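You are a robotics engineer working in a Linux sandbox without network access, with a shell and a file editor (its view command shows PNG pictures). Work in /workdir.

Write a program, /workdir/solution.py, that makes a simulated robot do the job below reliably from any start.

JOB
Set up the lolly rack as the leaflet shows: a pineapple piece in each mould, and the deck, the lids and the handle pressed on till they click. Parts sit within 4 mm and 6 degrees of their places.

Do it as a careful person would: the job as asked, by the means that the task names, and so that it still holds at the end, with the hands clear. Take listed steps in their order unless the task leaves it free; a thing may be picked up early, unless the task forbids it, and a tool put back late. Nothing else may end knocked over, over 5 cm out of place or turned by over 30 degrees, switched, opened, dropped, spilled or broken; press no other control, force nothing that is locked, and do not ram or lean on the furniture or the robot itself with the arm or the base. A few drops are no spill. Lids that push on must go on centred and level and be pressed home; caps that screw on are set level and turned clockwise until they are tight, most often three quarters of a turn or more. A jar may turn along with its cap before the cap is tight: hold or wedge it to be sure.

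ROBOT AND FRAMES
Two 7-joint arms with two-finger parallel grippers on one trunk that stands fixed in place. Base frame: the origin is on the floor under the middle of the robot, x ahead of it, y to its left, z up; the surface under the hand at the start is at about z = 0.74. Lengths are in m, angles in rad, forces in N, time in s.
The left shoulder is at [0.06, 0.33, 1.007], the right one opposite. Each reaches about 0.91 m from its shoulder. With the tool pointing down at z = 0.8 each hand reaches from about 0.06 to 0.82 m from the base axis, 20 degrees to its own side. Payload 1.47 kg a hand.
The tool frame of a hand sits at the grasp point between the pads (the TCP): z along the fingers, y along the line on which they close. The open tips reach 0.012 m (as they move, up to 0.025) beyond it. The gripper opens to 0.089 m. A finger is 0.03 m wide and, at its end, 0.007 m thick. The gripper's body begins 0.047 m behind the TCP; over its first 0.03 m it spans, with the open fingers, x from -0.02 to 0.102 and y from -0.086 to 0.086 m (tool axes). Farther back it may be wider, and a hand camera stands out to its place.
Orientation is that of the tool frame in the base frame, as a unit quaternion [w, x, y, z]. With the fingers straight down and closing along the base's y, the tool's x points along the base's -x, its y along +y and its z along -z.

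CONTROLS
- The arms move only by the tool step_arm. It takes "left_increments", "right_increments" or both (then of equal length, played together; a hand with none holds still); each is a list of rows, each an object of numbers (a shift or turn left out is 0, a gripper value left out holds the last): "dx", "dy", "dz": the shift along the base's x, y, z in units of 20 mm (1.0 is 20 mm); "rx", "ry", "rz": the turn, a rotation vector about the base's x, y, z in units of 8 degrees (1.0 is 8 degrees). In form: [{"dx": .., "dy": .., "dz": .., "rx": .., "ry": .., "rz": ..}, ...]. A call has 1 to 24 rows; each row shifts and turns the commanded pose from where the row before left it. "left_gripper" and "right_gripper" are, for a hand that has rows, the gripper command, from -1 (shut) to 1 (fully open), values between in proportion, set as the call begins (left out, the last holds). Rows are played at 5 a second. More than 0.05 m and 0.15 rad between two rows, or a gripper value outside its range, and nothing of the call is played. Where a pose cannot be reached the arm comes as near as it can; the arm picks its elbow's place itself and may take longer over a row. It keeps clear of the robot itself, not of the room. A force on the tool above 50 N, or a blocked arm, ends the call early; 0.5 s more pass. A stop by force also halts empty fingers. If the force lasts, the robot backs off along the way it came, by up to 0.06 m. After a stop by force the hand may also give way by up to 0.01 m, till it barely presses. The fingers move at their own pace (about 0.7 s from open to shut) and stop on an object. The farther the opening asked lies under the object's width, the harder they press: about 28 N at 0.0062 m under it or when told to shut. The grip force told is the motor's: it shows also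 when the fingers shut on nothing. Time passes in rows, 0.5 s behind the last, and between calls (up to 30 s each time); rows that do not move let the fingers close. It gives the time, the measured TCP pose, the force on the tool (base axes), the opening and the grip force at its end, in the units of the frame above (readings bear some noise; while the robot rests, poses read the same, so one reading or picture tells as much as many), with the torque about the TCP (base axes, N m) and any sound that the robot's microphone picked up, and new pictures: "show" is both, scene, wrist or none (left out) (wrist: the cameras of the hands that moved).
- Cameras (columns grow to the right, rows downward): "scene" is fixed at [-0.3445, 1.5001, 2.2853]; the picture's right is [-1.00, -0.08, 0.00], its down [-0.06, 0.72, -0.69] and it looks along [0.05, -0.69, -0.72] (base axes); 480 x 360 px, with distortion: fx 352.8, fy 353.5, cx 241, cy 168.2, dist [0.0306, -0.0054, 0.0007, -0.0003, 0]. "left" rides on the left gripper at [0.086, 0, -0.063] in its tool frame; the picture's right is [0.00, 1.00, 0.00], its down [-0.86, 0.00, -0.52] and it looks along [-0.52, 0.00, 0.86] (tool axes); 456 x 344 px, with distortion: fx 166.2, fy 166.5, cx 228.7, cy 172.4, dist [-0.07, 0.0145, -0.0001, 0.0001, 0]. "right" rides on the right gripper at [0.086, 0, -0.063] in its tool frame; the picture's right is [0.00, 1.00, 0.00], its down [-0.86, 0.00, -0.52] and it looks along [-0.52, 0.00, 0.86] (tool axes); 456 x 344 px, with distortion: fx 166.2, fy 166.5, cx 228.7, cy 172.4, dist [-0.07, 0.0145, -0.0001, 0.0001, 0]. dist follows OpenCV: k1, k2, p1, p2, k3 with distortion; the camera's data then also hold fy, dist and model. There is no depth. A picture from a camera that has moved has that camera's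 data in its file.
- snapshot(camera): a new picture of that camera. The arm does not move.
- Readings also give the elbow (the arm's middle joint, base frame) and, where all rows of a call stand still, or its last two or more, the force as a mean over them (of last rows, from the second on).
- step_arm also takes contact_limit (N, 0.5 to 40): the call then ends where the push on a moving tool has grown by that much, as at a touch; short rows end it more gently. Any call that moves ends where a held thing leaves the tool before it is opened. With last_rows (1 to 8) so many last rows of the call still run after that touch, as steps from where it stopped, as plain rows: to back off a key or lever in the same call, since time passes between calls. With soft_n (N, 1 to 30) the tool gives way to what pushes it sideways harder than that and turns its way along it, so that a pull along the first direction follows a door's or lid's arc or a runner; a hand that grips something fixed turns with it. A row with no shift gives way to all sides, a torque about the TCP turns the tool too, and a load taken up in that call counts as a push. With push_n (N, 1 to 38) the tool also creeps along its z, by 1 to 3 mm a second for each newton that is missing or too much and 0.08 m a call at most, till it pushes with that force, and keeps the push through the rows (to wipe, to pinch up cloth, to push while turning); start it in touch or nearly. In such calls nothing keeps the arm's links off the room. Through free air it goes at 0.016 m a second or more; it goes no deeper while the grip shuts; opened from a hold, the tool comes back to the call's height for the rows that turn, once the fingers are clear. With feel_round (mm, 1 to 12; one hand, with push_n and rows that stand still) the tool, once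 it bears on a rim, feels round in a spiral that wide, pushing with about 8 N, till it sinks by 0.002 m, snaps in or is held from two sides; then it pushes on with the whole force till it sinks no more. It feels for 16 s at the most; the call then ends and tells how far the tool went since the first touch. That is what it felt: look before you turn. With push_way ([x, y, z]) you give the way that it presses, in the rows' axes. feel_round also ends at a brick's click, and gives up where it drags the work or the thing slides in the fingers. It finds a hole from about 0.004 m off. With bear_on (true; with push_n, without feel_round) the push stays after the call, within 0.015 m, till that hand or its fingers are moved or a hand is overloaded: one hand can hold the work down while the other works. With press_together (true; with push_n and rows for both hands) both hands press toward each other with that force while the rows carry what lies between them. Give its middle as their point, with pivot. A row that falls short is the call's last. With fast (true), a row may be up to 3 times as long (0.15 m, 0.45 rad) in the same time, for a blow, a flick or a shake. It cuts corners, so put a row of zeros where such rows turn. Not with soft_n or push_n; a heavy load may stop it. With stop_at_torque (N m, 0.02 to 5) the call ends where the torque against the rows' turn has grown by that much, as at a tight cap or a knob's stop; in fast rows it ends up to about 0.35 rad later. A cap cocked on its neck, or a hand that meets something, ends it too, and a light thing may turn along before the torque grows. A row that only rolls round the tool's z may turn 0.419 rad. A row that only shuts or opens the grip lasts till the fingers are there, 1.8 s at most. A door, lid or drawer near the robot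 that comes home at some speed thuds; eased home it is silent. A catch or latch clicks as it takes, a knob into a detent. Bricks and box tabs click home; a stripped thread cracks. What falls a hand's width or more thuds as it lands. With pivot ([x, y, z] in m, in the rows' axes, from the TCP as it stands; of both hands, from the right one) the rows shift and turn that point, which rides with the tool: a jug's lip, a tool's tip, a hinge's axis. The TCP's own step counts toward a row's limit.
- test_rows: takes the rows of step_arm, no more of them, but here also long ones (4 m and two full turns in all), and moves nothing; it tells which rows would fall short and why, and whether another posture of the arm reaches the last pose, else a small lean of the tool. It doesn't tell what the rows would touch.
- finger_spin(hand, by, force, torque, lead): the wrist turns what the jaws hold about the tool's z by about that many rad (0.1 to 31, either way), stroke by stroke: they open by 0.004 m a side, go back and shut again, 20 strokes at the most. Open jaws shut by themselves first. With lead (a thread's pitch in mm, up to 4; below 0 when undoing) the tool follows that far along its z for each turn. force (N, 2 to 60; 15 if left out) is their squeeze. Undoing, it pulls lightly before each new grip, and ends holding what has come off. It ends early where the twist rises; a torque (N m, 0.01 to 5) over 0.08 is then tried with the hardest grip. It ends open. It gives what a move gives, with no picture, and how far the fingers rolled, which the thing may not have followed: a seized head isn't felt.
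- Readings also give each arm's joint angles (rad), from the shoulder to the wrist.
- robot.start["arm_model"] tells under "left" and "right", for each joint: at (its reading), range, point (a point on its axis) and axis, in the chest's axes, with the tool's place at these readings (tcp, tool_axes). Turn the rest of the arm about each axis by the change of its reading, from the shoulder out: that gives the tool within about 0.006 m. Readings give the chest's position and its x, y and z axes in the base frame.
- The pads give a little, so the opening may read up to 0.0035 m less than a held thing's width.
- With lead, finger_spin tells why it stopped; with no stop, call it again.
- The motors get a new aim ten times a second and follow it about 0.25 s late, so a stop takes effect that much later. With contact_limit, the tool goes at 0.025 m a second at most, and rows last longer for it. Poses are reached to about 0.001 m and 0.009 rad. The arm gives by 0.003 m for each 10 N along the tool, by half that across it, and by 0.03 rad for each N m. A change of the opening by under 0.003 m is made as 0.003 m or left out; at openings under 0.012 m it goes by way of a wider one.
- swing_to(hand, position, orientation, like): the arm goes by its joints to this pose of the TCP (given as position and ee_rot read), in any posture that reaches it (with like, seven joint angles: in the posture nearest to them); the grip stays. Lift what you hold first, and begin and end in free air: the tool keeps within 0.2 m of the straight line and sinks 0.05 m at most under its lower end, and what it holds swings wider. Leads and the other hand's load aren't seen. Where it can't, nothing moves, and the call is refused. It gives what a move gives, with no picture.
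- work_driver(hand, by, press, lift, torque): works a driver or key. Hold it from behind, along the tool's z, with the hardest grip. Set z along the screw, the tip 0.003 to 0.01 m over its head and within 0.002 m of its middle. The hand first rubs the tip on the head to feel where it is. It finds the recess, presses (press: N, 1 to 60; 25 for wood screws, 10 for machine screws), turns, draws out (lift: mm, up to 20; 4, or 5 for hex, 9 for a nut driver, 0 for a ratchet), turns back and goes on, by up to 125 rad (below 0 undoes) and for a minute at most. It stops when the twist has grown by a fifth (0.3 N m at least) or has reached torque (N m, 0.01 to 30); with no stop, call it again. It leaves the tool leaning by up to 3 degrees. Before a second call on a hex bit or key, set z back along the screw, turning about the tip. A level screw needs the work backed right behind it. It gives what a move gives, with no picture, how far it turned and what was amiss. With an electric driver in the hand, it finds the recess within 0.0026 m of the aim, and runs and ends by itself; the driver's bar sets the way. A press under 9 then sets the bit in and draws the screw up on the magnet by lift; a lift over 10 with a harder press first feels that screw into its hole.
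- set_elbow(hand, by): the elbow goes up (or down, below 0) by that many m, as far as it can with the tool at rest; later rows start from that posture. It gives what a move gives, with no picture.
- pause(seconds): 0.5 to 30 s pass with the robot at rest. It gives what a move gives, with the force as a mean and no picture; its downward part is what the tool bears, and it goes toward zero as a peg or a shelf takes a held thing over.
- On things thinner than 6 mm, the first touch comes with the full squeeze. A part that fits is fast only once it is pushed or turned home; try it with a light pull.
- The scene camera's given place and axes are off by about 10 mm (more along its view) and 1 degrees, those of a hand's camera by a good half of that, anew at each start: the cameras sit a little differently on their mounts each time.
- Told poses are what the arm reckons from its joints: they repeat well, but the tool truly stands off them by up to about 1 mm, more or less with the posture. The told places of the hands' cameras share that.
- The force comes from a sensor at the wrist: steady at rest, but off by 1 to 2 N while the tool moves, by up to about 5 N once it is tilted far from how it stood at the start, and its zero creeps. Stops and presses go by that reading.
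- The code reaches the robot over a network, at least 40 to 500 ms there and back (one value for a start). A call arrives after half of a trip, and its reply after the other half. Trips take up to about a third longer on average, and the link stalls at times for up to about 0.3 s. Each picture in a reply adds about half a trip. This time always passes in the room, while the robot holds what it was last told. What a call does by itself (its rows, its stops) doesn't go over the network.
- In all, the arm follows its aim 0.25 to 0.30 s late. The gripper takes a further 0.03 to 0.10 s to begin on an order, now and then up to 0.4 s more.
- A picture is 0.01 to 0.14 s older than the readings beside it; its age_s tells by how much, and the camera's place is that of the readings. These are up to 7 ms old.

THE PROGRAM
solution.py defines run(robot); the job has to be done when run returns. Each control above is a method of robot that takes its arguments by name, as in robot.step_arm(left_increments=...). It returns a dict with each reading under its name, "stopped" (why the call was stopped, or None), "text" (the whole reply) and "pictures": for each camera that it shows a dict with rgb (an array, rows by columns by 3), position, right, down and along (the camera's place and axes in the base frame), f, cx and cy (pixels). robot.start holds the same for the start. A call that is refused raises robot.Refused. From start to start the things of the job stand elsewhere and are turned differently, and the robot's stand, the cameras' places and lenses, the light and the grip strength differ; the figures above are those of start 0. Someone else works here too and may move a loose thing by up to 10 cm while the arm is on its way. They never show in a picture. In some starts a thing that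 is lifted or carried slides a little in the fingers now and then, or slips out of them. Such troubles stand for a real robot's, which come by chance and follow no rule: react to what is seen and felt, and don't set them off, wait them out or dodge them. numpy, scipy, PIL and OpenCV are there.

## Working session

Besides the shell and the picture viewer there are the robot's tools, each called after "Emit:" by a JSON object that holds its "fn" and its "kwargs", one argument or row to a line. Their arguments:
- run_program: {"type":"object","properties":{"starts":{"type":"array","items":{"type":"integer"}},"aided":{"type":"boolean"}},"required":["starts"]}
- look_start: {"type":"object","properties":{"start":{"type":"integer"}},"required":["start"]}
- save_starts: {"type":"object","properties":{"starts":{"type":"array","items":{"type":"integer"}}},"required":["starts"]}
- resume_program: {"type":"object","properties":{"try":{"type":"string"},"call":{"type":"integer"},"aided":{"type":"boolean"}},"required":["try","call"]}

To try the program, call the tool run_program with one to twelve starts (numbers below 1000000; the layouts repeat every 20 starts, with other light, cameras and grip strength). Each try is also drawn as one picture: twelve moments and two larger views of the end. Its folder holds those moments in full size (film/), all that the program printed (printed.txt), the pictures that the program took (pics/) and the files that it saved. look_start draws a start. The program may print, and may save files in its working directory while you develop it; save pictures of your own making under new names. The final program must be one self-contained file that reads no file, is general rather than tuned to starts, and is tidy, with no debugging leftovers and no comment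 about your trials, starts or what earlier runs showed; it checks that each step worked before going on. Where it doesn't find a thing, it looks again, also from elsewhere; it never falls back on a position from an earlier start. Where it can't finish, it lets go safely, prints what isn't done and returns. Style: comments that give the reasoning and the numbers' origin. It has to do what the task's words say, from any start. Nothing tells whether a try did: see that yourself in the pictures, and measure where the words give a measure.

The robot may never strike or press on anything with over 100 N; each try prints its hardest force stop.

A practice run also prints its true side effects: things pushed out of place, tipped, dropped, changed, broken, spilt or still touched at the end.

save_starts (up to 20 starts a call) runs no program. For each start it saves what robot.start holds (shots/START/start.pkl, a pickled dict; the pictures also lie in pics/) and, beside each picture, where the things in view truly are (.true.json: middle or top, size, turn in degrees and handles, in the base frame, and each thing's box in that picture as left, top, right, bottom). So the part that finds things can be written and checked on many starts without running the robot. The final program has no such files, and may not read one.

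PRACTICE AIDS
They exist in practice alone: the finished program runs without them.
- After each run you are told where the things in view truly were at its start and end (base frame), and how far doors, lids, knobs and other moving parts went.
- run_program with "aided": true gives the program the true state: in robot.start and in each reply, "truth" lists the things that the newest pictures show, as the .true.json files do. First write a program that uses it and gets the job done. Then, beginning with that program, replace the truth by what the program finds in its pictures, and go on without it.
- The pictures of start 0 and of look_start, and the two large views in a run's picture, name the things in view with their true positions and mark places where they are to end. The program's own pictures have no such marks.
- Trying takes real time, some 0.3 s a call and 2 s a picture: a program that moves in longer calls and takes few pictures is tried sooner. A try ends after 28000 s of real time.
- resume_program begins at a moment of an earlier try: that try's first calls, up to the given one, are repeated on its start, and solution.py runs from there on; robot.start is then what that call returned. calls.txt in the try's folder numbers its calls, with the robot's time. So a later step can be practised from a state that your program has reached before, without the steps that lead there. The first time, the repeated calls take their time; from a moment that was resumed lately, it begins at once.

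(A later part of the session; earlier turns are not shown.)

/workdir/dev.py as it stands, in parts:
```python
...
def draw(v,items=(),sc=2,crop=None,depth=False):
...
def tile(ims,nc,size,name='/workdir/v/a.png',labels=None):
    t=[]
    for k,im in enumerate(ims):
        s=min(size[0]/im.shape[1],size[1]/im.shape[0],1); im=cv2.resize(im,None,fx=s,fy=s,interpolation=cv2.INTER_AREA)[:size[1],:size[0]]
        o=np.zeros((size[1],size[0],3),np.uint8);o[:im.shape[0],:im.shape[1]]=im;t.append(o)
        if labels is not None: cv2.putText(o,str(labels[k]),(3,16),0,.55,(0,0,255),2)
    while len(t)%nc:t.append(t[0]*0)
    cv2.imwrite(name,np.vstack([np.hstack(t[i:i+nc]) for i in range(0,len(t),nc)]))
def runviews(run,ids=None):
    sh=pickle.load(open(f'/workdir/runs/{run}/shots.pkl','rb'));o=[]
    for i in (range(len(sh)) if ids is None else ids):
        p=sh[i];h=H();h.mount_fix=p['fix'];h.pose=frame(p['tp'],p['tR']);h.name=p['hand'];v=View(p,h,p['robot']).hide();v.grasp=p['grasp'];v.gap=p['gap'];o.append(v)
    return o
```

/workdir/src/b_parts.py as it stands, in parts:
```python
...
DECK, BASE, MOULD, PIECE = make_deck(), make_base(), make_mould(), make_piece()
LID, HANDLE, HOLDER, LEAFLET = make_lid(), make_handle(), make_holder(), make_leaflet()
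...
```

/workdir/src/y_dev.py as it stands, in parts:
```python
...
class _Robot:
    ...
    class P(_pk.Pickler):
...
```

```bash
            _LOG['fits'].append((who, part.name, [v.number for v in views], T, f.pose, f.support, f.count))
            if f.support > .2 or not who.startswith('spot'): log('  fit#%d' % (len(_LOG['fits']) - 1), who, part.name, pp(f.pose), p6(inv(T) @ f.pose), '%.2f %d' % (f.support, f.count))
    if calibrate:
        log('  mount', p6(calibrate.mount_fix))
        for v in _LOG['views']:
            if v['hand'] == calibrate.name: v['fix'] = calibrate.mount_fix
    return out
class _Robot:
    def __init__(s, r): s.r = r; s.start = r.start; s.Refused = r.Refused
    def __getattr__(s, n):
        def call(**k):
            _LOG['calls'] += 1
            try: out = getattr(s.r, n)(**k)
            except s.r.Refused as e:
                log('REFUSED', n, e); raise
            _LOG['clock'] = out.get('clock', _LOG['clock'])
            who = [f.name for f in _tb.extract_stack()[:-1]]
            if n == 'test_rows' and 'short' in out['text']: log('  test:', out['text'][:200].replace('\n', ' '))
            if n == 'step_arm':
                h = 'left' if 'left_increments' in k else 'right'
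                if out['stopped'] or out.get('heard') or 'press' in who or 'pinch' in who:
                    log('  ', [w for w in who if w in ('press', 'pinch', 'take', 'put', 'hand_over', 'look', 'park', 'let_go', 'travel', 'line_up')], h, (np.array(out[h + '_position']) * 1000).round(1).tolist(), 'F', out[h + '_force'], out[h + '_ft_torque'], 'gap', out[h + '_finger_gap'], out[h + '_grip_force'], (out['stopped'] or '')[:40], out.get('heard') or '')
            return out
        return call
_PARTS = [DECK, BASE, MOULD, PIECE, LID, HANDLE, HOLDER, LEAFLET]
_SHARED = _PARTS + [g for p in _PARTS for g in p.grips]
def _save(job):
    class P(_pk.Pickler):
        def persistent_id(s, o):
            if isinstance(o, Part): return ('part', o.name)
            if isinstance(o, Grips): return next(('grips', p.name, p.grips.index(o)) for p in _PARTS if o in p.grips)
            if isinstance(o, Hand): return ('hand', o.name)
            if isinstance(o, Thing): return ('thing', id(o), o.part.name, o.pose.tolist(), None if o.seat is None else o.seat.tolist())
    b = _io.BytesIO()
    P(b).dump(({k: v for k, v in vars(job).items() if k != 'failed'}, [{k: getattr(h, k) for k in ('mount_fix', 'load', 'grips', 'held', 'aim')} for h in job.hands], [p.last_seen for p in _PARTS]))
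    return _b64.b64encode(_zl.compress(b.getvalue())).decode()
def _load(job, text):
    names, things = {p.name: p for p in _PARTS}, {}
    class U(_pk.Unpickler):
        def persistent_load(s, k):
            if k[0] == 'part': return names[k[1]]
            if k[0] == 'grips': return names[k[1]].grips[k[2]]
            if k[0] == 'hand': return getattr(job, k[1])
            return things.setdefault(k[1], Thing(names[k[2]], np.array(k[3]), None if k[4] is None else np.array(k[4])))
    a, b, c = U(_io.BytesIO(_zl.decompress(_b64.b64decode(text)))).load()
    vars(job).update(a)
    for h, d in zip(job.hands, b): vars(h).update(d)
    for p, l in zip(_PARTS, c): p.last_seen = l
def _trace(cls, name, say):
    inner = getattr(cls, name)
    def wrapped(self, *a, **k):
        log(name, say(self, *a)); return inner(self, *a, **k)
    setattr(cls, name, wrapped)
def _check(job, part):
    _LOG['checks'][_LOG['calls']] = _save(job); return '%s open %d known %d  CHECKPOINT %d' % (part.name, len(job.open_seats[part]), len(job.loose(part)), _LOG['calls'])
_trace(Job, 'advance', _check)
_trace(Job, 'take', lambda s, g: '%s %s g%d cost %.1f tilt %d out %s' % (g.hand.name, pp(g.thing.pose), g.thing.part.grips.index(g.grips), g.cost, 180 - tilt_of(g.thing.pose @ g.pose) / DEG, (g.out * 1000).round()))
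_trace(Job, 'put', lambda s, h, k: '%s %s tilt %d' % (h.name, pp(s.goals(h.load)[k]), 180 - tilt_of(h.held) / DEG))
_trace(Job, 'hand_over', lambda s, h: h.name)
_trace(Hand, 'press', lambda s, p, i: '%s part at %s idle %s' % (pp(s.pose), pp(s.load_pose), i))
_trace(Hand, 'let_go', lambda s, g: pp(s.load_pose) if s.load else '')
_run = run
RESUME = None
def run(robot):
    t0 = _time.time()
    if RESUME:
        _LOG['calls'] = RESUME[0]
        Job.work = lambda job: (_load(job, RESUME[1]), job.assemble())
    try: _run(_Robot(robot))
    except Exception: print(_tb.format_exc())
    log('real', round(_time.time() - t0), 'cpu', round(_time.process_time()))
    _pk.dump(_LOG['views'], open('shots.pkl', 'wb'))
    _pk.dump(dict(checks=_LOG['checks'], fits=_LOG['fits']), open('notes.pkl', 'wb'))
    open('log.txt', 'w').write('\n'.join(_lines) + '\n')
    _bi.print('%d s, %d notes; last: %s' % (_LOG['clock'], len(_LOG['troubles']), _LOG['troubles'][-1][-300:]))
E
cat > build.sh <<'E'
#!/bin/bash
# build.sh -> final solution ; build.sh dev [x.py] -> with logging (+ extra code) ; build.sh resume RUN CALL [x.py]
cd /workdir
if [ "$1" = dev ]; then cat src/[a-y]_*.py $2 > solution.py
elif [ "$1" = resume ]; then cat src/[a-y]_*.py $4 > solution.py
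  python -c "import pickle;print('RESUME = (%d, %r)'%($3,pickle.load(open('runs/$2/notes.pkl','rb'))['checks'][$3]))" >> solution.py
else cat src/[a-x]_*.py > solution.py; fi
python -m py_compile solution.py && wc -l solution.py
E
./build.sh dev; python -m pyflakes solution.py 2>&1 | head; time python -c "import solution"
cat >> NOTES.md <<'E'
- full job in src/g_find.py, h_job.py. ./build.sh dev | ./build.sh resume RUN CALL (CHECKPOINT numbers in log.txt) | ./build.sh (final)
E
```

```text
1729 solution.py
python3.13: No module named pyflakes
real	0m0.467s
user	0m0.593s
sys	0m0.037s
```

Emit:
{"fn": "run_program", "kwargs": {
  "starts": [0,2,3,6]
}}

```text
start 0: the program ran to its end; ended at 221 s after 144 calls; force stops 0; side effects: set deck is still touched; picture: runs/014_start0/film.png
truly, at the start (base frame, m): lolly rack base middle [0.547, 0.223, 0.772], turned -88.0 degrees; tall lolly mould middle [0.637, 0.594, 0.786], turned -90.0 degrees; pineapple piece middle [0.367, 0.257, 0.752], turned -89.0 degrees; tall lolly mould middle [0.637, 0.512, 0.786], turned -90.0 degrees; pineapple piece middle [0.367, 0.195, 0.752], turned 97.0 degrees; tall lolly mould middle [0.696, 0.548, 0.782], turned 56.0 degrees; pineapple piece middle [0.368, 0.14, 0.752], turned -98.0 degrees; tall lolly mould middle [0.577, 0.594, 0.786], turned -90.0 degrees; pineapple piece middle [0.409, 0.259, 0.752], turned 98.0 degrees; tall lolly mould middle [0.577, 0.512, 0.786], turned -90.0 degrees; pineapple piece middle [0.409, 0.195, 0.752], turned -91.0 degrees; tall lolly mould middle [0.577, 0.43, 0.786], turned -90.0 degrees; pineapple piece middle [0.41, 0.139, 0.752], turned 86.0 degrees; rack deck middle [0.479, 0.512, 0.754], turned -90.0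 degrees; stick lid middle [0.57, -0.007, 0.792], turned -85.0 degrees; stick lid middle [0.537, -0.146, 0.763], turned -152.0 degrees
truly, at the end (base frame, m): lolly rack base middle [0.547, 0.223, 0.772], turned -88.0 degrees; tall lolly mould middle [0.637, 0.594, 0.786], turned -90.0 degrees; pineapple piece middle [0.367, 0.257, 0.752], turned -89.0 degrees; tall lolly mould middle [0.637, 0.512, 0.786], turned -90.0 degrees; pineapple piece middle [0.367, 0.195, 0.752], turned 97.0 degrees; tall lolly mould middle [0.696, 0.548, 0.782], turned 56.0 degrees; pineapple piece middle [0.368, 0.14, 0.752], turned -98.0 degrees; tall lolly mould middle [0.577, 0.594, 0.786], turned -90.0 degrees; pineapple piece middle [0.409, 0.259, 0.752], turned 98.0 degrees; tall lolly mould middle [0.577, 0.512, 0.786], turned -90.0 degrees; pineapple piece middle [0.409, 0.195, 0.752], turned -91.0 degrees; tall lolly mould middle [0.577, 0.43, 0.786], turned -90.0 degrees; pineapple piece middle [0.41, 0.139, 0.752], turned 86.0 degrees; rack deck middle [0.549, 0.222, 0.85], turned -88.0 degrees; stick lid middle [0.57, -0.007, 0.792], turned -85.0 degrees; stick lid middle [0.537, -0.146, 0.763], turned -152.0 degrees
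220 s, 2 notes; last: .r, n)(**k)
               ~~~~~~~~~~~~~~~^^^^^
           ~~~~~~~~~~~~^^
Refused: row 1 steps farther than a row can; nothing moved

start 2: the program ran to its end; ended at 409 s after 227 calls; force stops 0; side effects: set cup1 is still touched; picture: runs/014_start2/film.png
truly, at the start (base frame, m): lolly rack base middle [0.606, 0.134, 0.772], turned -93.0 degrees; tall lolly mould middle [0.695, 0.509, 0.786], turned -92.0 degrees; pineapple piece middle [0.402, 0.199, 0.752], turned -91.0 degrees; tall lolly mould middle [0.693, 0.427, 0.786], turned -92.0 degrees; pineapple piece middle [0.401, 0.136, 0.752], turned 95.0 degrees; tall lolly mould middle [0.817, 0.438, 0.782], turned 35.0 degrees; pineapple piece middle [0.401, 0.081, 0.752], turned -100.0 degrees; tall lolly mould middle [0.635, 0.511, 0.786], turned -92.0 degrees; pineapple piece middle [0.444, 0.199, 0.752], turned 96.0 degrees; tall lolly mould middle [0.633, 0.429, 0.786], turned -92.0 degrees; pineapple piece middle [0.443, 0.135, 0.752], turned -92.0 degrees; tall lolly mould middle [0.63, 0.347, 0.786], turned -92.0 degrees; pineapple piece middle [0.443, 0.08, 0.752], turned 84.0 degrees; rack deck middle [0.535, 0.432, 0.754], turned -92.0 degrees; stick lid middle [0.62, -0.073, 0.792], turned -92.0 degrees; stick lid middle [0.617, -0.155, 0.792], turned -92.0 degrees
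truly, at the end (base frame, m): lolly rack base middle [0.606, 0.136, 0.772], turned -93.0 degrees; tall lolly mould middle [0.57, 0.138, 0.788], turned -92.0 degrees; pineapple piece middle [0.402, 0.199, 0.752], turned -91.0 degrees; tall lolly mould middle [0.642, 0.19, 0.893], turned -96.0 degrees; pineapple piece middle [0.401, 0.136, 0.752], turned 95.0 degrees; tall lolly mould middle [0.573, 0.205, 0.788], turned -93.0 degrees; pineapple piece middle [0.401, 0.081, 0.752], turned -100.0 degrees; tall lolly mould middle [0.635, 0.511, 0.786], turned -92.0 degrees; pineapple piece middle [0.444, 0.199, 0.752], turned 96.0 degrees; tall lolly mould middle [0.633, 0.429, 0.786], turned -92.0 degrees; pineapple piece middle [0.443, 0.135, 0.752], turned -92.0 degrees; tall lolly mould middle [0.63, 0.347, 0.786], turned -92.0 degrees; pineapple piece middle [0.443, 0.08, 0.752], turned 84.0 degrees; rack deck middle [0.606, 0.136, 0.806], turned -92.0 degrees; stick lid middle [0.62, -0.073, 0.792], turned -92.0 degrees; stick lid middle [0.617, -0.155, 0.792], turned -92.0 degrees
408 s, 6 notes; last: :6]:
               ~~~~~~~~~~~~~^^^^^^^^^^^^^^^^^^^^^^^^^^^^^^^
  File "solution.py", line 1427, in meetings
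    taker, over, around_it = giving.hand.other, self.holder.pose[:3, 3], obstacles + [CLUTTER]
                             ^^^^^^^^^^^
AttributeError: 'Hand' object has no attribute 'hand'

start 3: the program ran to its end; ended at 346 s after 226 calls; force stops 0; side effects: set cup2 is still touched; picture: runs/014_start3/film.png
truly, at the start (base frame, m): lolly rack base middle [0.546, 0.034, 0.772], turned -92.0 degrees; tall lolly mould middle [0.638, 0.432, 0.786], turned -90.0 degrees; pineapple piece middle [0.383, 0.089, 0.752], turned -101.0 degrees; tall lolly mould middle [0.638, 0.35, 0.786], turned -90.0 degrees; pineapple piece middle [0.371, 0.028, 0.752], turned 85.0 degrees; tall lolly mould middle [0.701, 0.311, 0.782], turned 102.0 degrees; pineapple piece middle [0.36, -0.026, 0.752], turned -110.0 degrees; tall lolly mould middle [0.578, 0.432, 0.786], turned -90.0 degrees; pineapple piece middle [0.424, 0.082, 0.752], turned 86.0 degrees; tall lolly mould middle [0.578, 0.35, 0.786], turned -90.0 degrees; pineapple piece middle [0.412, 0.02, 0.752], turned -103.0 degrees; tall lolly mould middle [0.578, 0.268, 0.786], turned -90.0 degrees; pineapple piece middle [0.401, -0.035, 0.752], turned 74.0 degrees; rack deck middle [0.48, 0.35, 0.754], turned -90.0 degrees; stick lid middle [0.56, -0.168, 0.792], turned -90.0 degrees; stick lid middle [0.385, -0.397, 0.761], turned -107.0 degrees
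truly, at the end (base frame, m): lolly rack base middle [0.543, 0.035, 0.772], turned -92.0 degrees; tall lolly mould middle [0.638, 0.432, 0.786], turned -90.0 degrees; pineapple piece middle [0.383, 0.089, 0.752], turned -101.0 degrees; tall lolly mould middle [0.638, 0.35, 0.786], turned -90.0 degrees; pineapple piece middle [0.371, 0.028, 0.752], turned 85.0 degrees; tall lolly mould middle [0.33, 0.492, 1.026], turned -90.0 degrees; pineapple piece middle [0.36, -0.026, 0.752], turned -110.0 degrees; tall lolly mould middle [0.578, 0.432, 0.786], turned -90.0 degrees; pineapple piece middle [0.424, 0.082, 0.752], turned 86.0 degrees; tall lolly mould middle [0.578, 0.35, 0.786], turned -90.0 degrees; pineapple piece middle [0.412, 0.02, 0.752], turned -103.0 degrees; tall lolly mould middle [0.578, 0.268, 0.786], turned -90.0 degrees; pineapple piece middle [0.401, -0.035, 0.752], turned 74.0 degrees; rack deck middle [0.543, 0.035, 0.806], turned -92.0 degrees; stick lid middle [0.56, -0.168, 0.792], turned -90.0 degrees; stick lid middle [0.385, -0.397, 0.761], turned -107.0 degrees
346 s, 15 notes; last: Not in place: 6 x mould, 6 x pineapple piece, 6 x lid, 1 x handle.

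start 6: the program ran to its end; ended at 1090 s after 556 calls; force stops 0; side effects: set lid4 is still touched; picture: runs/014_start6/film.png
truly, at the start (base frame, m): lolly rack base middle [0.601, 0.136, 0.772], turned -86.0 degrees; tall lolly mould middle [0.688, 0.532, 0.786], turned -90.0 degrees; pineapple piece middle [0.415, 0.179, 0.752], turned -96.0 degrees; tall lolly mould middle [0.688, 0.45, 0.786], turned -90.0 degrees; pineapple piece middle [0.409, 0.116, 0.752], turned 90.0 degrees; tall lolly mould middle [0.783, 0.491, 0.782], turned -16.0 degrees; pineapple piece middle [0.404, 0.062, 0.752], turned -105.0 degrees; tall lolly mould middle [0.628, 0.532, 0.786], turned -90.0 degrees; pineapple piece middle [0.457, 0.175, 0.752], turned 91.0 degrees; tall lolly mould middle [0.628, 0.45, 0.786], turned -90.0 degrees; pineapple piece middle [0.451, 0.112, 0.752], turned -97.0 degrees; tall lolly mould middle [0.628, 0.368, 0.786], turned -90.0 degrees; pineapple piece middle [0.445, 0.057, 0.752], turned 79.0 degrees; rack deck middle [0.53, 0.45, 0.754], turned -90.0 degrees; stick lid middle [0.61, -0.068, 0.792], turned -90.0 degrees; stick lid middle [0.61, -0.15, 0.792], turned -90.0 degrees
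truly, at the end (base frame, m): lolly rack base middle [0.599, 0.136, 0.772], turned -86.0 degrees; tall lolly mould middle [0.563, 0.132, 0.788], turned -86.0 degrees; pineapple piece middle [0.631, 0.196, 0.762], turned -61.0 degrees; tall lolly mould middle [0.63, 0.206, 0.788], turned -86.0 degrees; pineapple piece middle [0.635, 0.133, 0.762], turned 123.0 degrees; tall lolly mould middle [0.558, 0.201, 0.788], turned -86.0 degrees; pineapple piece middle [0.561, 0.131, 0.762], turned 107.0 degrees; tall lolly mould middle [0.568, 0.064, 0.788], turned -86.0 degrees; pineapple piece middle [0.558, 0.196, 0.762], turned 124.0 degrees; tall lolly mould middle [0.636, 0.138, 0.788], turned -85.0 degrees; pineapple piece middle [0.64, 0.064, 0.762], turned 115.0 degrees; tall lolly mould middle [0.641, 0.071, 0.788], turned -86.0 degrees; pineapple piece middle [0.567, 0.06, 0.758], turned -76.0 degrees; rack deck middle [0.599, 0.136, 0.806], turned -86.0 degrees; stick lid middle [0.568, 0.064, 0.824], turned -86.0 degrees; stick lid middle [0.563, 0.132, 0.824], turned -86.0 degrees
1089 s, 6 notes; last: :6]:
               ~~~~~~~~~~~~~^^^^^^^^^^^^^^^^^^^^^^^^^^^^^^^
  File "solution.py", line 1427, in meetings
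    taker, over, around_it = giving.hand.other, self.holder.pose[:3, 3], obstacles + [CLUTTER]
                             ^^^^^^^^^^^
AttributeError: 'Hand' object has no attribute 'hand'
```

```bash
cd /workdir && cut -c1-200 runs/014_start0/log.txt | grep -v "fit#.*spot" | head -70
```

```text
[v12 c47 82s]   fit#0 calibrate deck (478.9 511.6 745.1 y-89.9 t0.1) [-1.6, -1.1, 1.1, -0.1, 0.0, 0.1] 0.96 902
[v12 c47 82s]   fit#1 calibrate base (546.8 222.2 740.3 y-87.6 t0.2) [-2.2, 1.8, 0.3, -0.2, 0.1, 2.4] 0.88 394
[v12 c47 82s]   mount [-0.5, 3.7, 1.2, 0.3, -0.4, -0.4]
[v12 c47 82s]   fit#2 calibrate deck (478.9 511.6 745.3 y-90.0 t0.2) [-0.0, 0.0, 0.2, -0.1, 0.0, -0.0] 0.96 899
[v12 c47 82s]   fit#3 calibrate base (546.7 222.2 740.5 y-87.6 t0.3) [-0.0, -0.0, 0.1, -0.0, -0.0, -0.0] 0.88 396
[v12 c47 82s]   mount [-0.6, 3.8, 1.0, 0.2, -0.4, -0.4]
[v17 c69 124s]   fit#4 calibrate base (547.0 221.8 740.4 y-87.7 t0.2) [0.5, 0.2, -0.0, 0.0, -0.2, -0.1] 0.92 520
[v17 c69 124s]   mount [3.8, -3.9, -1.4, 0.2, -0.1, 0.3]
[v17 c69 124s]   fit#5 calibrate base (547.0 221.8 740.2 y-87.7 t0.2) [-0.1, 0.0, -0.2, -0.0, 0.0, -0.0] 0.91 524
[v17 c69 124s]   mount [3.7, -4.3, -1.2, 0.1, -0.1, 0.3]
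[v22 c84 142s]   fit#6 survey holder (532.1 -92.9 740.2 y-85.6 t0.2) [3.9, -0.1, 0.2, -0.0, -0.2, 1.4] 0.74 452
[v22 c84 142s] advance deck open 1 known 1  CHECKPOINT 84
[v22 c84 142s] take left (478.9 511.6 745.3 y-90.0 t0.2) g0 cost 0.0 tilt 0 out [ 0.  0. 40.]
[v23 c92 158s]   fit#14 take deck (478.8 511.5 744.8 y-89.9 t0.2) [0.1, -0.1, -0.5, 0.0, -0.0, 0.0] 0.90 127
[v23 c95 164s]    ['take', 'pinch'] left [478.6, 512.4, 774.2] F [-0.4, -0.1, -0.3] [-0.04, -0.07, 0.03] gap 0.0081 27.4  
[v23 c96 167s] advance deck open 1 known 0  CHECKPOINT 96
[v23 c96 167s] put left (547.2 221.9 796.2 y-87.7 t0.2) tilt 0
[v25 c106 183s]   fit#15 check_rack base (549.2 222.3 740.3 y-87.8 t0.3) [-0.4, 2.2, 0.1, -0.0, -0.0, -0.1] 0.68 46
[v25 c106 183s]   fit#16 check_load deck (547.8 220.2 842.6 y-87.7 t0.3) [1.2, -0.0, 1.3, 0.1, 0.2, -0.1] 0.96 219
[v25 c106 183s]   fit#17 check_load deck (547.8 220.1 842.6 y-87.8 t0.3) [1.3, -0.0, 1.3, 0.1, 0.1, -0.2] 0.96 219
[v25 c108 189s]    ['put'] left [550.5, 223.4, 834.2] F [-0.4, -0.3, 0.0] [0.06, -0.04, 0.04] gap 0.0081 27.8 stopped in row 11 (left hand): the force 
[v25 c109 191s] PRINT starting over: the deck caught on an edge
[v25 c109 191s] advance deck open 1 known 0  CHECKPOINT 109
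[v25 c109 191s] put left (549.5 222.4 796.3 y-87.8 t0.3) tilt 0
[v25 c115 199s]   test: right hand would fall short: row 15, 16, 17, 18, 19 (row 15: the arm would meet the robot's body; short by 0.023 m and 0.035 rad; another posture of the arm reaches the last po
[v25 c116 199s]   test: right hand would fall short: row 16, 17, 18, 19, 20, 21, 22, 23, 24 (row 16: the arm would meet the other arm; short by 0.031 m and 0.052 rad; another posture of the arm reache
[v25 c117 199s]   test: right hand would fall short: row 17, 18, 19, 20, 22, 23, 24 (row 17: the arm would meet the robot's body; short by 0.027 m and 0.052 rad; another posture of the arm reaches the
[v25 c118 199s]   test: right hand would fall short: row 15, 16, 17, 18, 19, 20, 21, 22, 23, 24 (row 15: the arm would meet the robot's body; short by 0.019 m and 0.035 rad; another posture of the arm
[v25 c119 199s]   test: right hand would fall short: row 13, 14, 15, 16, 17, 18, 19, 20, 21, 22, 23, 24 (row 13: the arm would meet the robot's body; short by 0.029 m and 0.07 rad; another posture of 
[v25 c120 199s]   test: right hand would fall short: row 13, 14, 15, 16, 17, 18, 19, 20 (row 13: the arm would meet the other arm; short by 0.007 m and 0.017 rad; another posture of the arm reaches th
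[v25 c121 199s]   test: right hand would fall short: row 14, 15, 16, 17, 18, 19, 20, 21, 22, 23, 24 (row 14: the arm would meet the other arm; short by 0.009 m and 0.017 rad; another posture of the ar
[v25 c122 199s]   test: right hand would fall short: row 15, 16, 17, 18, 19, 20, 21, 22, 23, 24 (row 15: the arm would meet the robot's body; short by 0.034 m and 0.052 rad; another posture of the arm
[v25 c123 199s]   test: right hand would fall short: row 14, 15, 16, 17, 18, 19, 20, 21, 22, 23, 24 (row 14: the arm would meet the robot's body; short by 0.034 m and 0.07 rad; another posture of the 
[v25 c124 199s]   test: right hand would fall short: row 12, 13, 14, 15, 16, 17, 18, 19, 20, 21, 22, 23, 24 (row 12: the arm would meet the robot's body; short by 0.018 m and 0.035 rad; another postur
[v26 c128 207s]   test: right hand would fall short: row 8, 9 (row 8: the arm would meet the robot's body; short by 0.017 m and 0.105 rad; another posture of the arm reaches the last pose)
[v26 c129 207s]   test: right hand would fall short: row 8, 9, 10, 11, 12 (row 8: the arm would meet the other arm; short by 0.014 m and 0.087 rad; another posture of the arm reaches the last pose)
[v26 c130 207s]   test: right hand would fall short: row 11, 12, 13 (row 11: the arm would meet the other arm; short by 0.015 m and 0.105 rad; another posture of the arm reaches the last pose)
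[v26 c131 207s]   test: right hand would fall short: row 12, 13, 14, 15, 17, 18, 19, 20, 21, 22 (row 12: the arm would meet the other arm; short by 0.013 m and 0.087 rad; another posture of the arm re
[v26 c132 207s]   test: right hand would fall short: row 11, 12, 13, 14, 15, 16, 17, 18, 19, 20, 21, 22, 23, 24 (row 11: the arm would meet the other arm; short by 0.012 m and 0.105 rad; another postu
[v26 c133 207s]   test: right hand would fall short: row 6, 7 (row 6: the arm would meet the robot's body; short by 0.02 m and 0.07 rad; no clear posture reaches the last pose from here; it does with 
[v26 c134 207s]   test: right hand would fall short: row 7, 8, 9, 10 (row 7: the arm would meet the other arm; short by 0.016 m and 0.052 rad; no clear posture reaches the last pose from here; it does
[v26 c135 207s]   test: right hand would fall short: row 9, 10, 11 (row 9: the arm would meet the other arm; short by 0.017 m and 0.07 rad; no clear posture reaches the last pose from here; it does wi
[v26 c136 207s]   test: right hand would fall short: row 11, 12, 13, 15, 16, 17, 18, 19, 20 (row 11: the arm would meet the other arm; short by 0.024 m and 0.105 rad; no clear posture reaches the last
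[v26 c137 207s]   test: right hand would fall short: row 12, 13, 14, 15, 16, 17, 18, 19, 20, 21, 22, 23, 24 (row 12: the arm would meet the other arm; short by 0.025 m and 0.122 rad; no clear posture 
[v26 c138 207s]   test: right hand would fall short: row 17, 18, 19, 20, 21, 22, 23, 24 (row 17: joint 7 at its end (1 is at the shoulder); short by 0.003 m and 0.105 rad; another posture of the arm r
[v26 c139 207s]   test: right hand would fall short: row 17, 18, 19, 20, 21, 22, 23, 24 (row 17: joint 7 at its end (1 is at the shoulder); short by 0.005 m and 0.175 rad; another posture of the arm r
[v26 c140 207s]   test: right hand would fall short: row 17, 18, 19, 20, 21, 22, 23, 24 (row 17: joint 7 at its end (1 is at the shoulder); short by 0.004 m and 0.122 rad; another posture of the arm r
[v26 c144 220s] REFUSED step_arm row 1 steps farther than a row can; nothing moved
[v26 c144 220s] PRINT Traceback (most recent call last):
  File "solution.py", line 1723, in run
    try: _run(_Robot(robot))
         ~~~~^^^^^^^^^^^^^^^
  File "solution.py", line 1625, in run
    job.work()
    ~~~~~~~~^^
  File "solution.py", line 1596, in work
    self.assemble()
    ~~~~~~~~~~~~~^^
  File "solution.py", line 1601, in assemble
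    self.seat_one(part)
    ~~~~~~~~~~~~~^^^^^^
  File "solution.py", line 1607, in seat_one
    self.advance(part)
    ~~~~~~~~~~~~^^^^^^
  File "solution.py", line 1706, in wrapped
    log(name, say(self, *a)); return inner(self, *a, **k)
                                     ~~~~~^^^^^^^^^^^^^^^
  File "solution.py", line 1584, in advance
    return self.put(hand, costs.argmin())
           ~~~~~~~~^^^^^^^^^^^^^^^^^^^^^^
```

```bash
cd /workdir && grep -h "PRINT" runs/014_start{2,3,6}/log.txt | cut -c1-150; grep -n -A14 "] press" runs/014_start6/log.txt | cut -c1-190 | grep -v "take\|advance\|pinch" | head -60
```

```text
[v25 c111 201s] PRINT starting over: the deck caught on an edge
[v27 c126 226s] PRINT starting over: the deck caught on an edge
[v42 c215 386s] PRINT starting over: the mould caught on an edge
[v43 c221 396s] PRINT starting over: the mould caught on an edge
[v44 c227 408s] PRINT starting over: the mould caught on an edge
[v44 c227 408s] PRINT Traceback (most recent call last):
[v32 c149 233s] PRINT starting over: the mould caught on an edge
[v33 c155 242s] PRINT starting over: the mould caught on an edge
[v34 c161 250s] PRINT starting over: the mould caught on an edge
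[v35 c167 259s] PRINT starting over: the mould caught on an edge
[v36 c173 268s] PRINT starting over: the mould caught on an edge
[v37 c179 276s] PRINT starting over: the mould caught on an edge
[v38 c185 285s] PRINT starting over: the mould caught on an edge
[v39 c191 294s] PRINT starting over: the mould caught on an edge
[v40 c197 302s] PRINT starting over: the mould caught on an edge
[v41 c203 311s] PRINT starting over: the mould caught on an edge
[v42 c210 321s] PRINT starting over: the mould caught on an edge
[v43 c216 330s] PRINT starting over: the mould caught on an edge
[v44 c222 338s] PRINT starting over: the mould caught on an edge
[v44 c222 338s] PRINT Given up: the mould could not be put in.
[v44 c226 346s] PRINT Not in place: 6 x mould, 6 x pineapple piece, 6 x lid, 1 x handle.
[v25 c111 222s] PRINT starting over: the deck caught on an edge
[v40 c210 411s] PRINT starting over: the mould caught on an edge
[v41 c216 425s] PRINT starting over: the mould caught on an edge
[v42 c222 436s] PRINT starting over: the mould caught on an edge
[v96 c535 1044s] PRINT starting over: the lid caught on an edge
[v99 c556 1089s] PRINT Traceback (most recent call last):
44:[v27 c136 257s] press (602.5 136.4 827.9 y94.6 t179.7) part at (602.5 136.9 797.2 y-85.2 t0.0) idle [ 0.4  -0.4  -1.    0.05  0.09  0.01]
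45-[v27 c137 259s]    ['put', 'press'] left [600.6, 136.3, 828.0] F [5.9, -1.6, 7.1] [-0.09, -0.22, -0.01] gap 0.0081 28.2  
46-[v27 c138 261s]    ['put', 'press'] left [601.0, 136.4, 827.7] F [-0.1, -1.1, 19.2] [0.03, -0.02, 0.01] gap 0.0081 28.1  
47-[v27 c139 263s]    ['put', 'press'] left [600.6, 136.3, 826.8] F [8.7, -2.2, 25.5] [0.08, -0.11, -0.03] gap 0.0081 28.4  snap
48-[v27 c140 265s]    ['put', 'press'] left [600.8, 136.3, 826.7] F [-7.7, 1.4, 34.8] [-0.08, 0.14, 0.0] gap 0.0081 28.3  
49-[v27 c141 267s]    ['put', 'press'] left [600.8, 136.3, 826.7] F [0.7, -0.6, 0.1] [0.06, 0.04, 0.0] gap 0.0081 27.8  
50-[v27 c141 267s] let_go (600.7 137.0 796.0 y-85.2 t0.5)
51-[v28 c144 271s]   fit#21 sits deck (600.8 135.9 795.7 y-85.4 t0.1) [0.9, -1.8, -1.6, 0.1, -0.1, 0.2] 0.91 129
53-[v32 c159 295s]   fit#22 spot_upright mould (687.9 532.1 829.8 y-90.0 t0.0) [0.1, -0.1, 2.8, -0.0, -0.0, 0.0] 1.00 168
54-[v32 c159 295s]   fit#23 spot_upright mould (627.8 532.1 830.0 y-89.8 t0.1) [0.0, -0.1, 3.0, 0.1, -0.0, 0.2] 1.00 160
55-[v32 c159 295s]   fit#24 spot_upright mould (687.9 449.9 829.6 y-89.9 t0.0) [0.2, -0.0, 2.6, -0.0, 0.0, 0.1] 1.00 168
56-[v32 c159 295s]   fit#25 spot_upright mould (627.9 367.9 829.6 y-90.3 t0.1) [0.3, -0.1, 2.6, 0.0, 0.1, 5.7] 1.00 144
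57-[v32 c159 295s]   fit#26 spot_upright mould (627.9 450.0 829.6 y-89.9 t0.1) [0.2, -0.1, 2.6, 0.1, 0.0, -5.9] 1.00 168
58-[v32 c159 295s]   fit#27 spot_upright mould (783.5 490.2 825.7 y-15.8 t0.1) [1.4, 0.5, -1.3, -0.1, 0.1, 2.2] 1.00 153
--
234:[v87 c464 891s] press (569.3 62.4 872.4 y94.1 t167.4) part at (569.0 66.2 832.9 y-85.8 t0.4) idle [ 0.6   0.3   0.1  -0.06  0.08  0.01]
235-[v87 c465 894s]    ['put', 'press'] right [567.5, 60.5, 871.8] F [5.2, 4.0, 10.3] [0.13, -0.19, -0.05] gap 0.0087 27.9  
236-[v87 c466 896s]    ['put', 'press'] right [568.0, 60.8, 870.9] F [2.0, 1.7, 20.2] [0.24, -0.03, 0.0] gap 0.0093 28.0  snap
237-[v87 c467 898s]    ['put', 'press'] right [568.1, 60.9, 870.8] F [1.9, 1.2, 31.5] [0.22, -0.06, 0.01] gap 0.0087 28.1  
238-[v87 c468 901s]    ['put', 'press'] right [568.0, 60.8, 871.2] F [0.9, 0.5, 0.8] [-0.03, 0.04, 0.01] gap 0.0087 28.0  
239-[v87 c468 901s] let_go (567.7 64.4 831.6 y-85.8 t0.4)
240-[v88 c471 904s]   fit#108 sits lid (568.4 65.0 830.8 y-86.0 t0.7) [0.8, 0.2, 0.0, -0.1, 0.5, -0.2] 0.98 58
246-[v89 c479 920s] put right (563.2 133.6 831.0 y-85.8 t0.2) tilt 20
247-[v90 c482 925s]   fit#110 check_rack deck (598.9 136.5 796.0 y-85.8 t0.2) [-0.1, -0.2, -0.0, 0.0, -0.0, 0.0] 0.47 73
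248-[v90 c482 925s]   fit#111 check_load lid (562.7 133.6 899.5 y-85.8 t0.6) [0.8, -0.1, -0.4, -0.0, 0.1, 0.0] 0.92 22
--
251:[v90 c484 932s] press (563.3 129.8 871.3 y94.3 t160.5) part at (563.1 134.5 832.7 y-85.9 t0.5) idle [ 0.4   0.4   0.2  -0.08  0.06  0.01]
252-[v90 c485 934s]    ['put', 'press'] right [561.7, 127.4, 869.6] F [5.4, 4.6, 9.7] [0.57, -0.16, -0.02] gap 0.0093 28.5  snap
253-[v90 c486 936s]    ['put', 'press'] right [562.9, 127.9, 869.2] F [1.2, 1.1, 21.9] [0.36, 0.01, 0.01] gap 0.0087 28.0  
254-[v90 c487 939s]    ['put', 'press'] right [562.5, 128.0, 869.6] F [0.9, 1.3, 2.4] [0.08, 0.03, 0.0] gap 0.0087 27.7  
255-[v90 c487 939s] let_go (562.1 132.5 831.0 y-85.4 t0.3)
256-[v91 c490 943s]   fit#113 sits lid (563.7 133.1 831.1 y-85.6 t0.2) [0.6, 0.6, 0.2, -0.0, -0.0, 0.1] 1.00 66
262-[v92 c502 970s] put left (629.8 206.8 831.2 y-85.8 t0.2) tilt 0
263-[v93 c505 975s]   fit#115 check_rack deck (599.6 135.8 795.8 y-85.9 t0.2) [0.7, 0.7, -0.1, -0.0, 0.0, -0.1] 0.43 59
264-[v93 c505 975s]   fit#116 check_load lid (629.6 206.7 900.6 y-86.1 t0.9) [0.4, -0.2, -0.5, -0.1, 1.0, 0.0] 0.80 20
265-[v93 c505 975s]   fit#117 check_load lid (629.6 206.8 900.7 y-86.0 t1.4) [0.4, -0.3, -0.4, -0.2, 1.5, 0.1] 0.77 20
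--
267:[v93 c507 982s] press (631.6 207.0 865.0 y-86.1 t178.5) part at (631.5 205.7 832.7 y-86.1 t0.5) idle [ 0.6   0.2  -0.6  -0.03  0.1  -0.01]
268-[v93 c508 984s]    ['put', 'press'] left [629.0, 206.9, 864.6] F [2.6, 0.3, 8.6] [-0.08, -0.12, 0.01] gap 0.0087 27.8  
269-[v93 c509 986s]    ['put', 'press'] left [629.0, 207.3, 864.1] F [3.8, -0.2, 18.7] [-0.12, -0.04, 0.05] gap 0.0087 28.0  
270-[v93 c510 988s]    ['put', 'press'] left [629.7, 207.2, 863.2] F [2.2, -0.6, 25.2] [-0.22, -0.09, -0.01] gap 0.0093 28.1  snap
271-[v93 c511 990s]    ['put', 'press'] left [629.9, 207.3, 863.0] F [1.7, 1.0, 36.3] [-0.08, -0.06, -0.03] gap 0.0087 28.1  
272-[v93 c512 992s]    ['put', 'press'] left [630.6, 207.2, 863.4] F [0.0, -0.4, 2.3] [-0.14, 0.1, -0.03] gap 0.0087 28.3  
273-[v93 c512 992s] let_go (630.2 205.9 831.1 y-85.8 t0.8)
274-[v94 c515 996s]   fit#118 sits lid (629.8 206.9 830.7 y-85.9 t0.6) [-0.9, -0.8, -0.4, -0.0, -0.8, 0.0] 0.96 44
280-[v95 c527 1022s] put right (558.8 200.9 831.1 y94.1 t0.2) tilt 30
281-[v96 c532 1034s]   fit#120 check_rack deck (599.3 136.6 795.8 y-85.6 t0.2) [-0.8, -0.3, -0.0, 0.0, 0.0, 0.3] 0.92 46
--
292:[v97 c540 1053s] press (558.8 191.6 869.5 y93.3 t149.9) part at (558.5 200.9 835.7 y94.0 t0.1) idle [ 0.4   0.4   0.1  -0.06  0.07  0.04]
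293-[v97 c541 1056s]    ['put', 'press'] right [557.2, 189.8, 869.4] F [5.0, 8.8, 12.1] [0.35, -0.17, 0.06] gap 0.0093 27.6  
294-[v97 c542 1058s]    ['put', 'press'] right [557.4, 190.3, 868.8] F [2.7, 4.5, 20.7] [0.23, -0.07, 0.04] gap 0.0093 27.8  
295-[v97 c543 1060s]    ['put', 'press'] right [557.9, 191.1, 867.6] F [3.3, 7.8, 30.8] [0.46, -0.06, -0.02] gap 0.0093 28.4  snap
296-[v97 c544 1062s]    ['put', 'press'] right [558.0, 191.3, 867.5] F [1.9, 2.3, 34.7] [0.19, 0.01, 0.07] gap 0.0093 27.8  
297-[v97 c545 1064s]    ['put', 'press'] right [558.0, 191.0, 868.0] F [0.8, 0.9, 2.7] [-0.03, 0.05, 0.04] gap 0.0093 27.7  
298-[v97 c545 1064s] let_go (557.7 200.2 834.2 y94.2 t0.3)
299-[v98 c548 1068s]   fit#126 sits lid (557.7 200.9 831.0 y93.9 t0.3) [-0.6, 0.6, -0.1, -0.0, -0.2, -0.4] 1.00 57
305-[v99 c556 1089s] hand_over right
306-[v99 c556 1089s] PRINT Traceback (most recent call last):
```

```bash
cd /workdir && cat > sf.py <<'E'
from dev import *
import sys
# sf.py RUN scale ncols crop fit-ids... : draw fits (each view of each fit); a trailing 'b' draws the pose before the fit
run,sc,nc,crop=sys.argv[1],float(sys.argv[2]),int(sys.argv[3]),int(sys.argv[4])
F=pickle.load(open(f'runs/{run}/notes.pkl','rb'))['fits'];P={p.name:p for p in (DECK,BASE,MOULD,PIECE,LID,HANDLE,HOLDER)}
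ims=[];lab=[]
for a in sys.argv[5:]:
    fs=[F[int(x.rstrip('b'))] for x in a.split('+')];bs=[x.endswith('b') for x in a.split('+')]
    for n,v in zip(fs[0][2],runviews(run,fs[0][2])):
        ims.append(draw(v,[(P[f[1]],f[3] if b else f[4]) for f,b in zip(fs,bs)],sc,crop or None));lab.append('%s v%d'%(a,n))
w=max(i.shape[1] for i in ims);h=max(i.shape[0] for i in ims);w2=min(w,1900//nc)
tile(ims,nc,(w2,int(h*w2/w)),labels=lab)
E
python sf.py 014_start0 3 2 25 15+16; grep -B7 -m2 "mould caught" runs/014_start3/log.txt | cut -c1-190;  grep -B7 -m1 "mould caught" runs/014_start2/log.txt | cut -c1-190; grep -B7 -m1 "mould caught" runs/014_start6/log.txt | cut -c1-190; grep -B12 -m1 "lid caught" runs/014_start6/log.txt | cut -c1-190
```

```text
[v31 c141 215s]    ['take', 'pinch'] left [701.9, 312.4, 838.0] F [-0.7, 0.1, 0.6] [-0.01, -0.11, 0.0] gap 0.0316 28.2  
[v31 c142 220s] advance mould open 6 known 5  CHECKPOINT 142
[v31 c142 220s] put left (510.9 103.0 833.0 y-91.8 t0.1) tilt 9
[v32 c146 225s]   fit#36 check_rack deck (542.6 35.4 797.7 y-91.8 t0.1) [-1.5, -2.2, -0.3, -0.1, 0.0, 0.0] 0.63 133
[v32 c146 225s]   fit#37 check_load mould (510.0 102.0 937.4 y-91.8 t0.3) [0.5, -0.5, -0.8, -0.2, -0.2, -0.1] 0.69 22
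[v32 c146 225s]   fit#38 check_load mould (509.5 98.2 935.2 y-90.4 t1.6) [4.3, -0.9, -3.0, -0.3, -1.6, 1.3] 0.71 22
[v32 c148 230s]    ['put'] left [510.5, 110.2, 896.5] F [-0.8, 0.3, 1.2] [0.05, -0.11, 0.01] gap 0.0316 27.9 stopped in row 12 (left hand): the force 
[v32 c149 233s] PRINT starting over: the mould caught on an edge
[v32 c149 233s] advance mould open 6 known 5  CHECKPOINT 149
[v32 c149 233s] put left (578.7 34.3 832.7 y-91.8 t0.1) tilt 8
[v33 c152 234s]   fit#39 check_rack deck (543.6 35.0 797.5 y-91.6 t0.0) [0.4, 1.0, -0.2, 0.1, 0.0, 0.2] 0.79 184
[v33 c152 234s]   fit#40 check_load mould (578.3 33.3 936.7 y-91.7 t0.4) [0.2, 0.1, 0.1, 0.0, -0.0, 0.2] 0.72 23
[v33 c152 234s]   fit#41 check_load mould (578.1 32.2 936.1 y-90.6 t0.9) [1.3, -0.1, -0.6, 0.7, -0.5, 1.2] 0.84 27
[v33 c154 239s]    ['put'] left [580.8, 40.6, 896.5] F [-0.3, 0.2, 1.1] [0.0, -0.08, 0.0] gap 0.0316 27.7 stopped in row 12 (left hand): the force 
[v33 c155 242s] PRINT starting over: the mould caught on an edge
[v41 c208 368s]    ['take', 'pinch'] left [692.7, 424.5, 841.3] F [0.1, -0.6, 0.4] [0.08, 0.0, 0.01] gap 0.0316 27.9  
[v41 c209 373s] advance mould open 4 known 3  CHECKPOINT 209
[v41 c209 373s] put left (568.0 69.7 832.1 y-92.7 t0.3) tilt 9
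[v42 c212 377s]   fit#52 check_rack deck (607.2 135.8 796.9 y-92.7 t0.3) [0.3, 0.3, -0.1, -0.0, -0.0, -0.0] 0.62 132
[v42 c212 377s]   fit#53 check_load mould (567.1 69.0 941.5 y-92.3 t6.3) [0.2, 0.3, 4.7, 0.1, 6.1, 0.0] 0.51 19
[v42 c212 377s]   fit#54 check_load mould (567.6 70.4 943.2 y-91.8 t7.5) [-1.2, 0.8, 6.4, -0.4, 7.4, 0.6] 0.61 20
[v42 c214 383s]    ['put'] left [566.5, 65.9, 887.0] F [0.0, -0.5, 0.4] [0.09, 0.03, 0.0] gap 0.0316 27.9 stopped in row 12 (left hand): the force 
[v42 c215 386s] PRINT starting over: the mould caught on an edge
[v39 c202 390s]    ['take', 'pinch'] left [686.8, 448.1, 841.4] F [0.6, -0.1, 0.4] [0.0, 0.11, 0.02] gap 0.0315 27.7  
[v39 c203 395s] advance mould open 4 known 3  CHECKPOINT 203
[v39 c203 395s] put left (569.9 65.4 831.9 y-85.3 t0.2) tilt 9
[v40 c206 401s]   fit#49 check_rack deck (599.6 135.7 796.8 y-85.9 t0.2) [0.4, -0.6, -0.0, 0.0, -0.0, -0.5] 0.59 119
[v40 c206 401s]   fit#50 check_load mould (568.9 67.7 935.7 y-85.1 t1.1) [-2.5, 0.6, -0.9, 0.3, 0.9, 0.3] 0.76 25
[v40 c206 401s]   fit#51 check_load mould (566.4 70.5 933.7 y-88.5 t3.2) [-5.4, -1.7, -2.9, 2.4, 2.2, -3.1] 0.78 25
[v40 c209 408s]    ['put'] left [572.2, 58.9, 896.0] F [0.4, -0.1, 0.3] [0.0, 0.05, 0.0] gap 0.0315 27.4 stopped in row 13 (left hand): the force 
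[v40 c210 411s] PRINT starting over: the mould caught on an edge
[v93 c512 992s] let_go (630.2 205.9 831.1 y-85.8 t0.8)
[v94 c515 996s]   fit#118 sits lid (629.8 206.9 830.7 y-85.9 t0.6) [-0.9, -0.8, -0.4, -0.0, -0.8, 0.0] 0.96 44
[v94 c515 996s] advance lid open 3 known 3  CHECKPOINT 515
[v94 c515 996s] take right (610.2 -231.1 800.4 y-89.8 t2.2) g0 cost 0.4 tilt 28 out [ 0.  0. 65.]
[v95 c522 1011s]   fit#119 take lid (610.0 -231.0 800.8 y-89.9 t1.9) [-0.1, -0.2, 0.4, -0.0, -0.5, -0.2] 1.00 60
[v95 c526 1019s]    ['take', 'pinch'] right [611.1, -223.3, 837.6] F [0.2, 0.1, 0.0] [-0.02, 0.01, -0.02] gap 0.0087 28.7  
[v95 c527 1022s] advance lid open 3 known 2  CHECKPOINT 527
[v95 c527 1022s] put right (558.8 200.9 831.1 y94.1 t0.2) tilt 30
[v96 c532 1034s]   fit#120 check_rack deck (599.3 136.6 795.8 y-85.6 t0.2) [-0.8, -0.3, -0.0, 0.0, 0.0, 0.3] 0.92 46
[v96 c532 1034s]   fit#121 check_load lid (558.8 202.6 903.6 y94.5 t1.3) [1.0, -0.1, 2.3, 0.0, -0.8, 0.2] 0.93 27
[v96 c532 1034s]   fit#122 check_load lid (558.9 202.6 904.5 y94.7 t0.4) [0.9, -0.2, 3.2, 0.0, 0.2, 0.3] 0.91 30
[v96 c534 1041s]    ['put'] right [559.2, 192.6, 869.7] F [0.4, 0.3, 1.0] [-0.1, 0.06, 0.03] gap 0.0093 27.9 stopped in row 19 (right hand): the forc 
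[v96 c535 1044s] PRINT starting over: the lid caught on an edge
```

View /workdir/v/a.png

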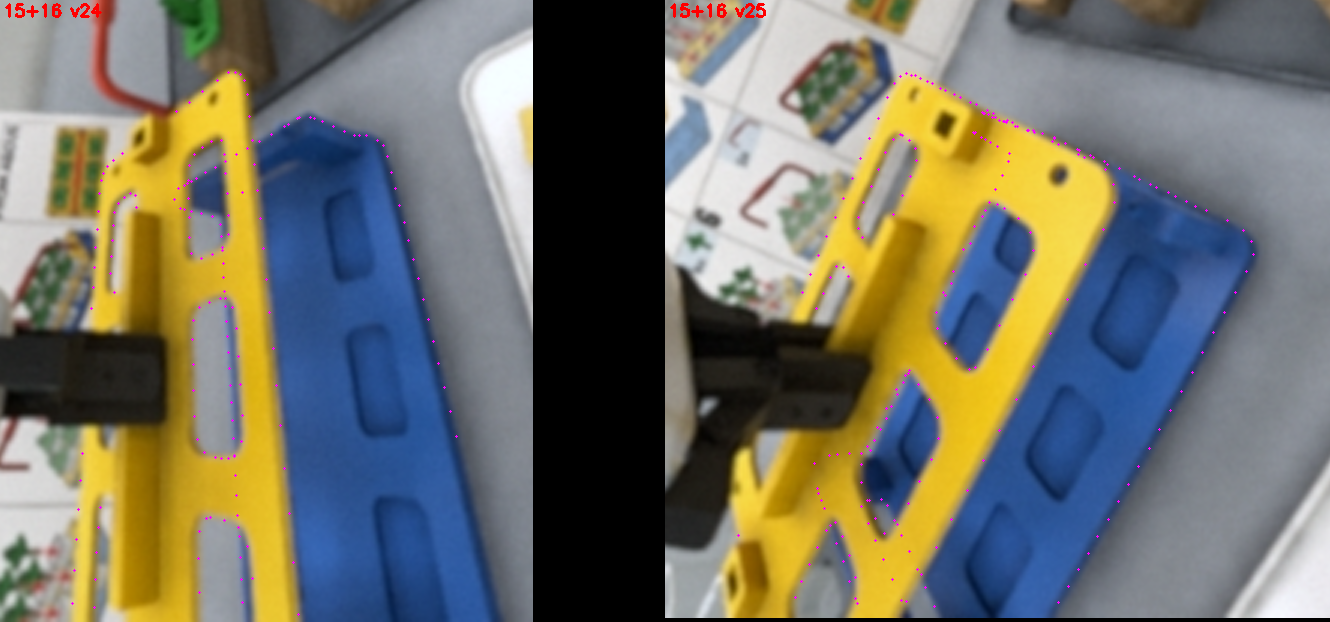

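```bash
cd /workdir && python sf.py 014_start3 4 3 30 37b 37 38 && cp v/a.png v/b.png && python sf.py 014_start2 4 3 30 53b 53 54 && cp v/a.png v/c.png && python sf.py 014_start6 4 3 30 50b 50 51 && python - <<'E'
import cv2,numpy as np
ims=[cv2.imread('/workdir/v/%s.png'%n) for n in 'bca'];w=min(i.shape[1] for i in ims)
cv2.imwrite('/workdir/v/a.png',np.vstack([i[:,:w] for i in ims]))
E
```

```text
(no output)
```

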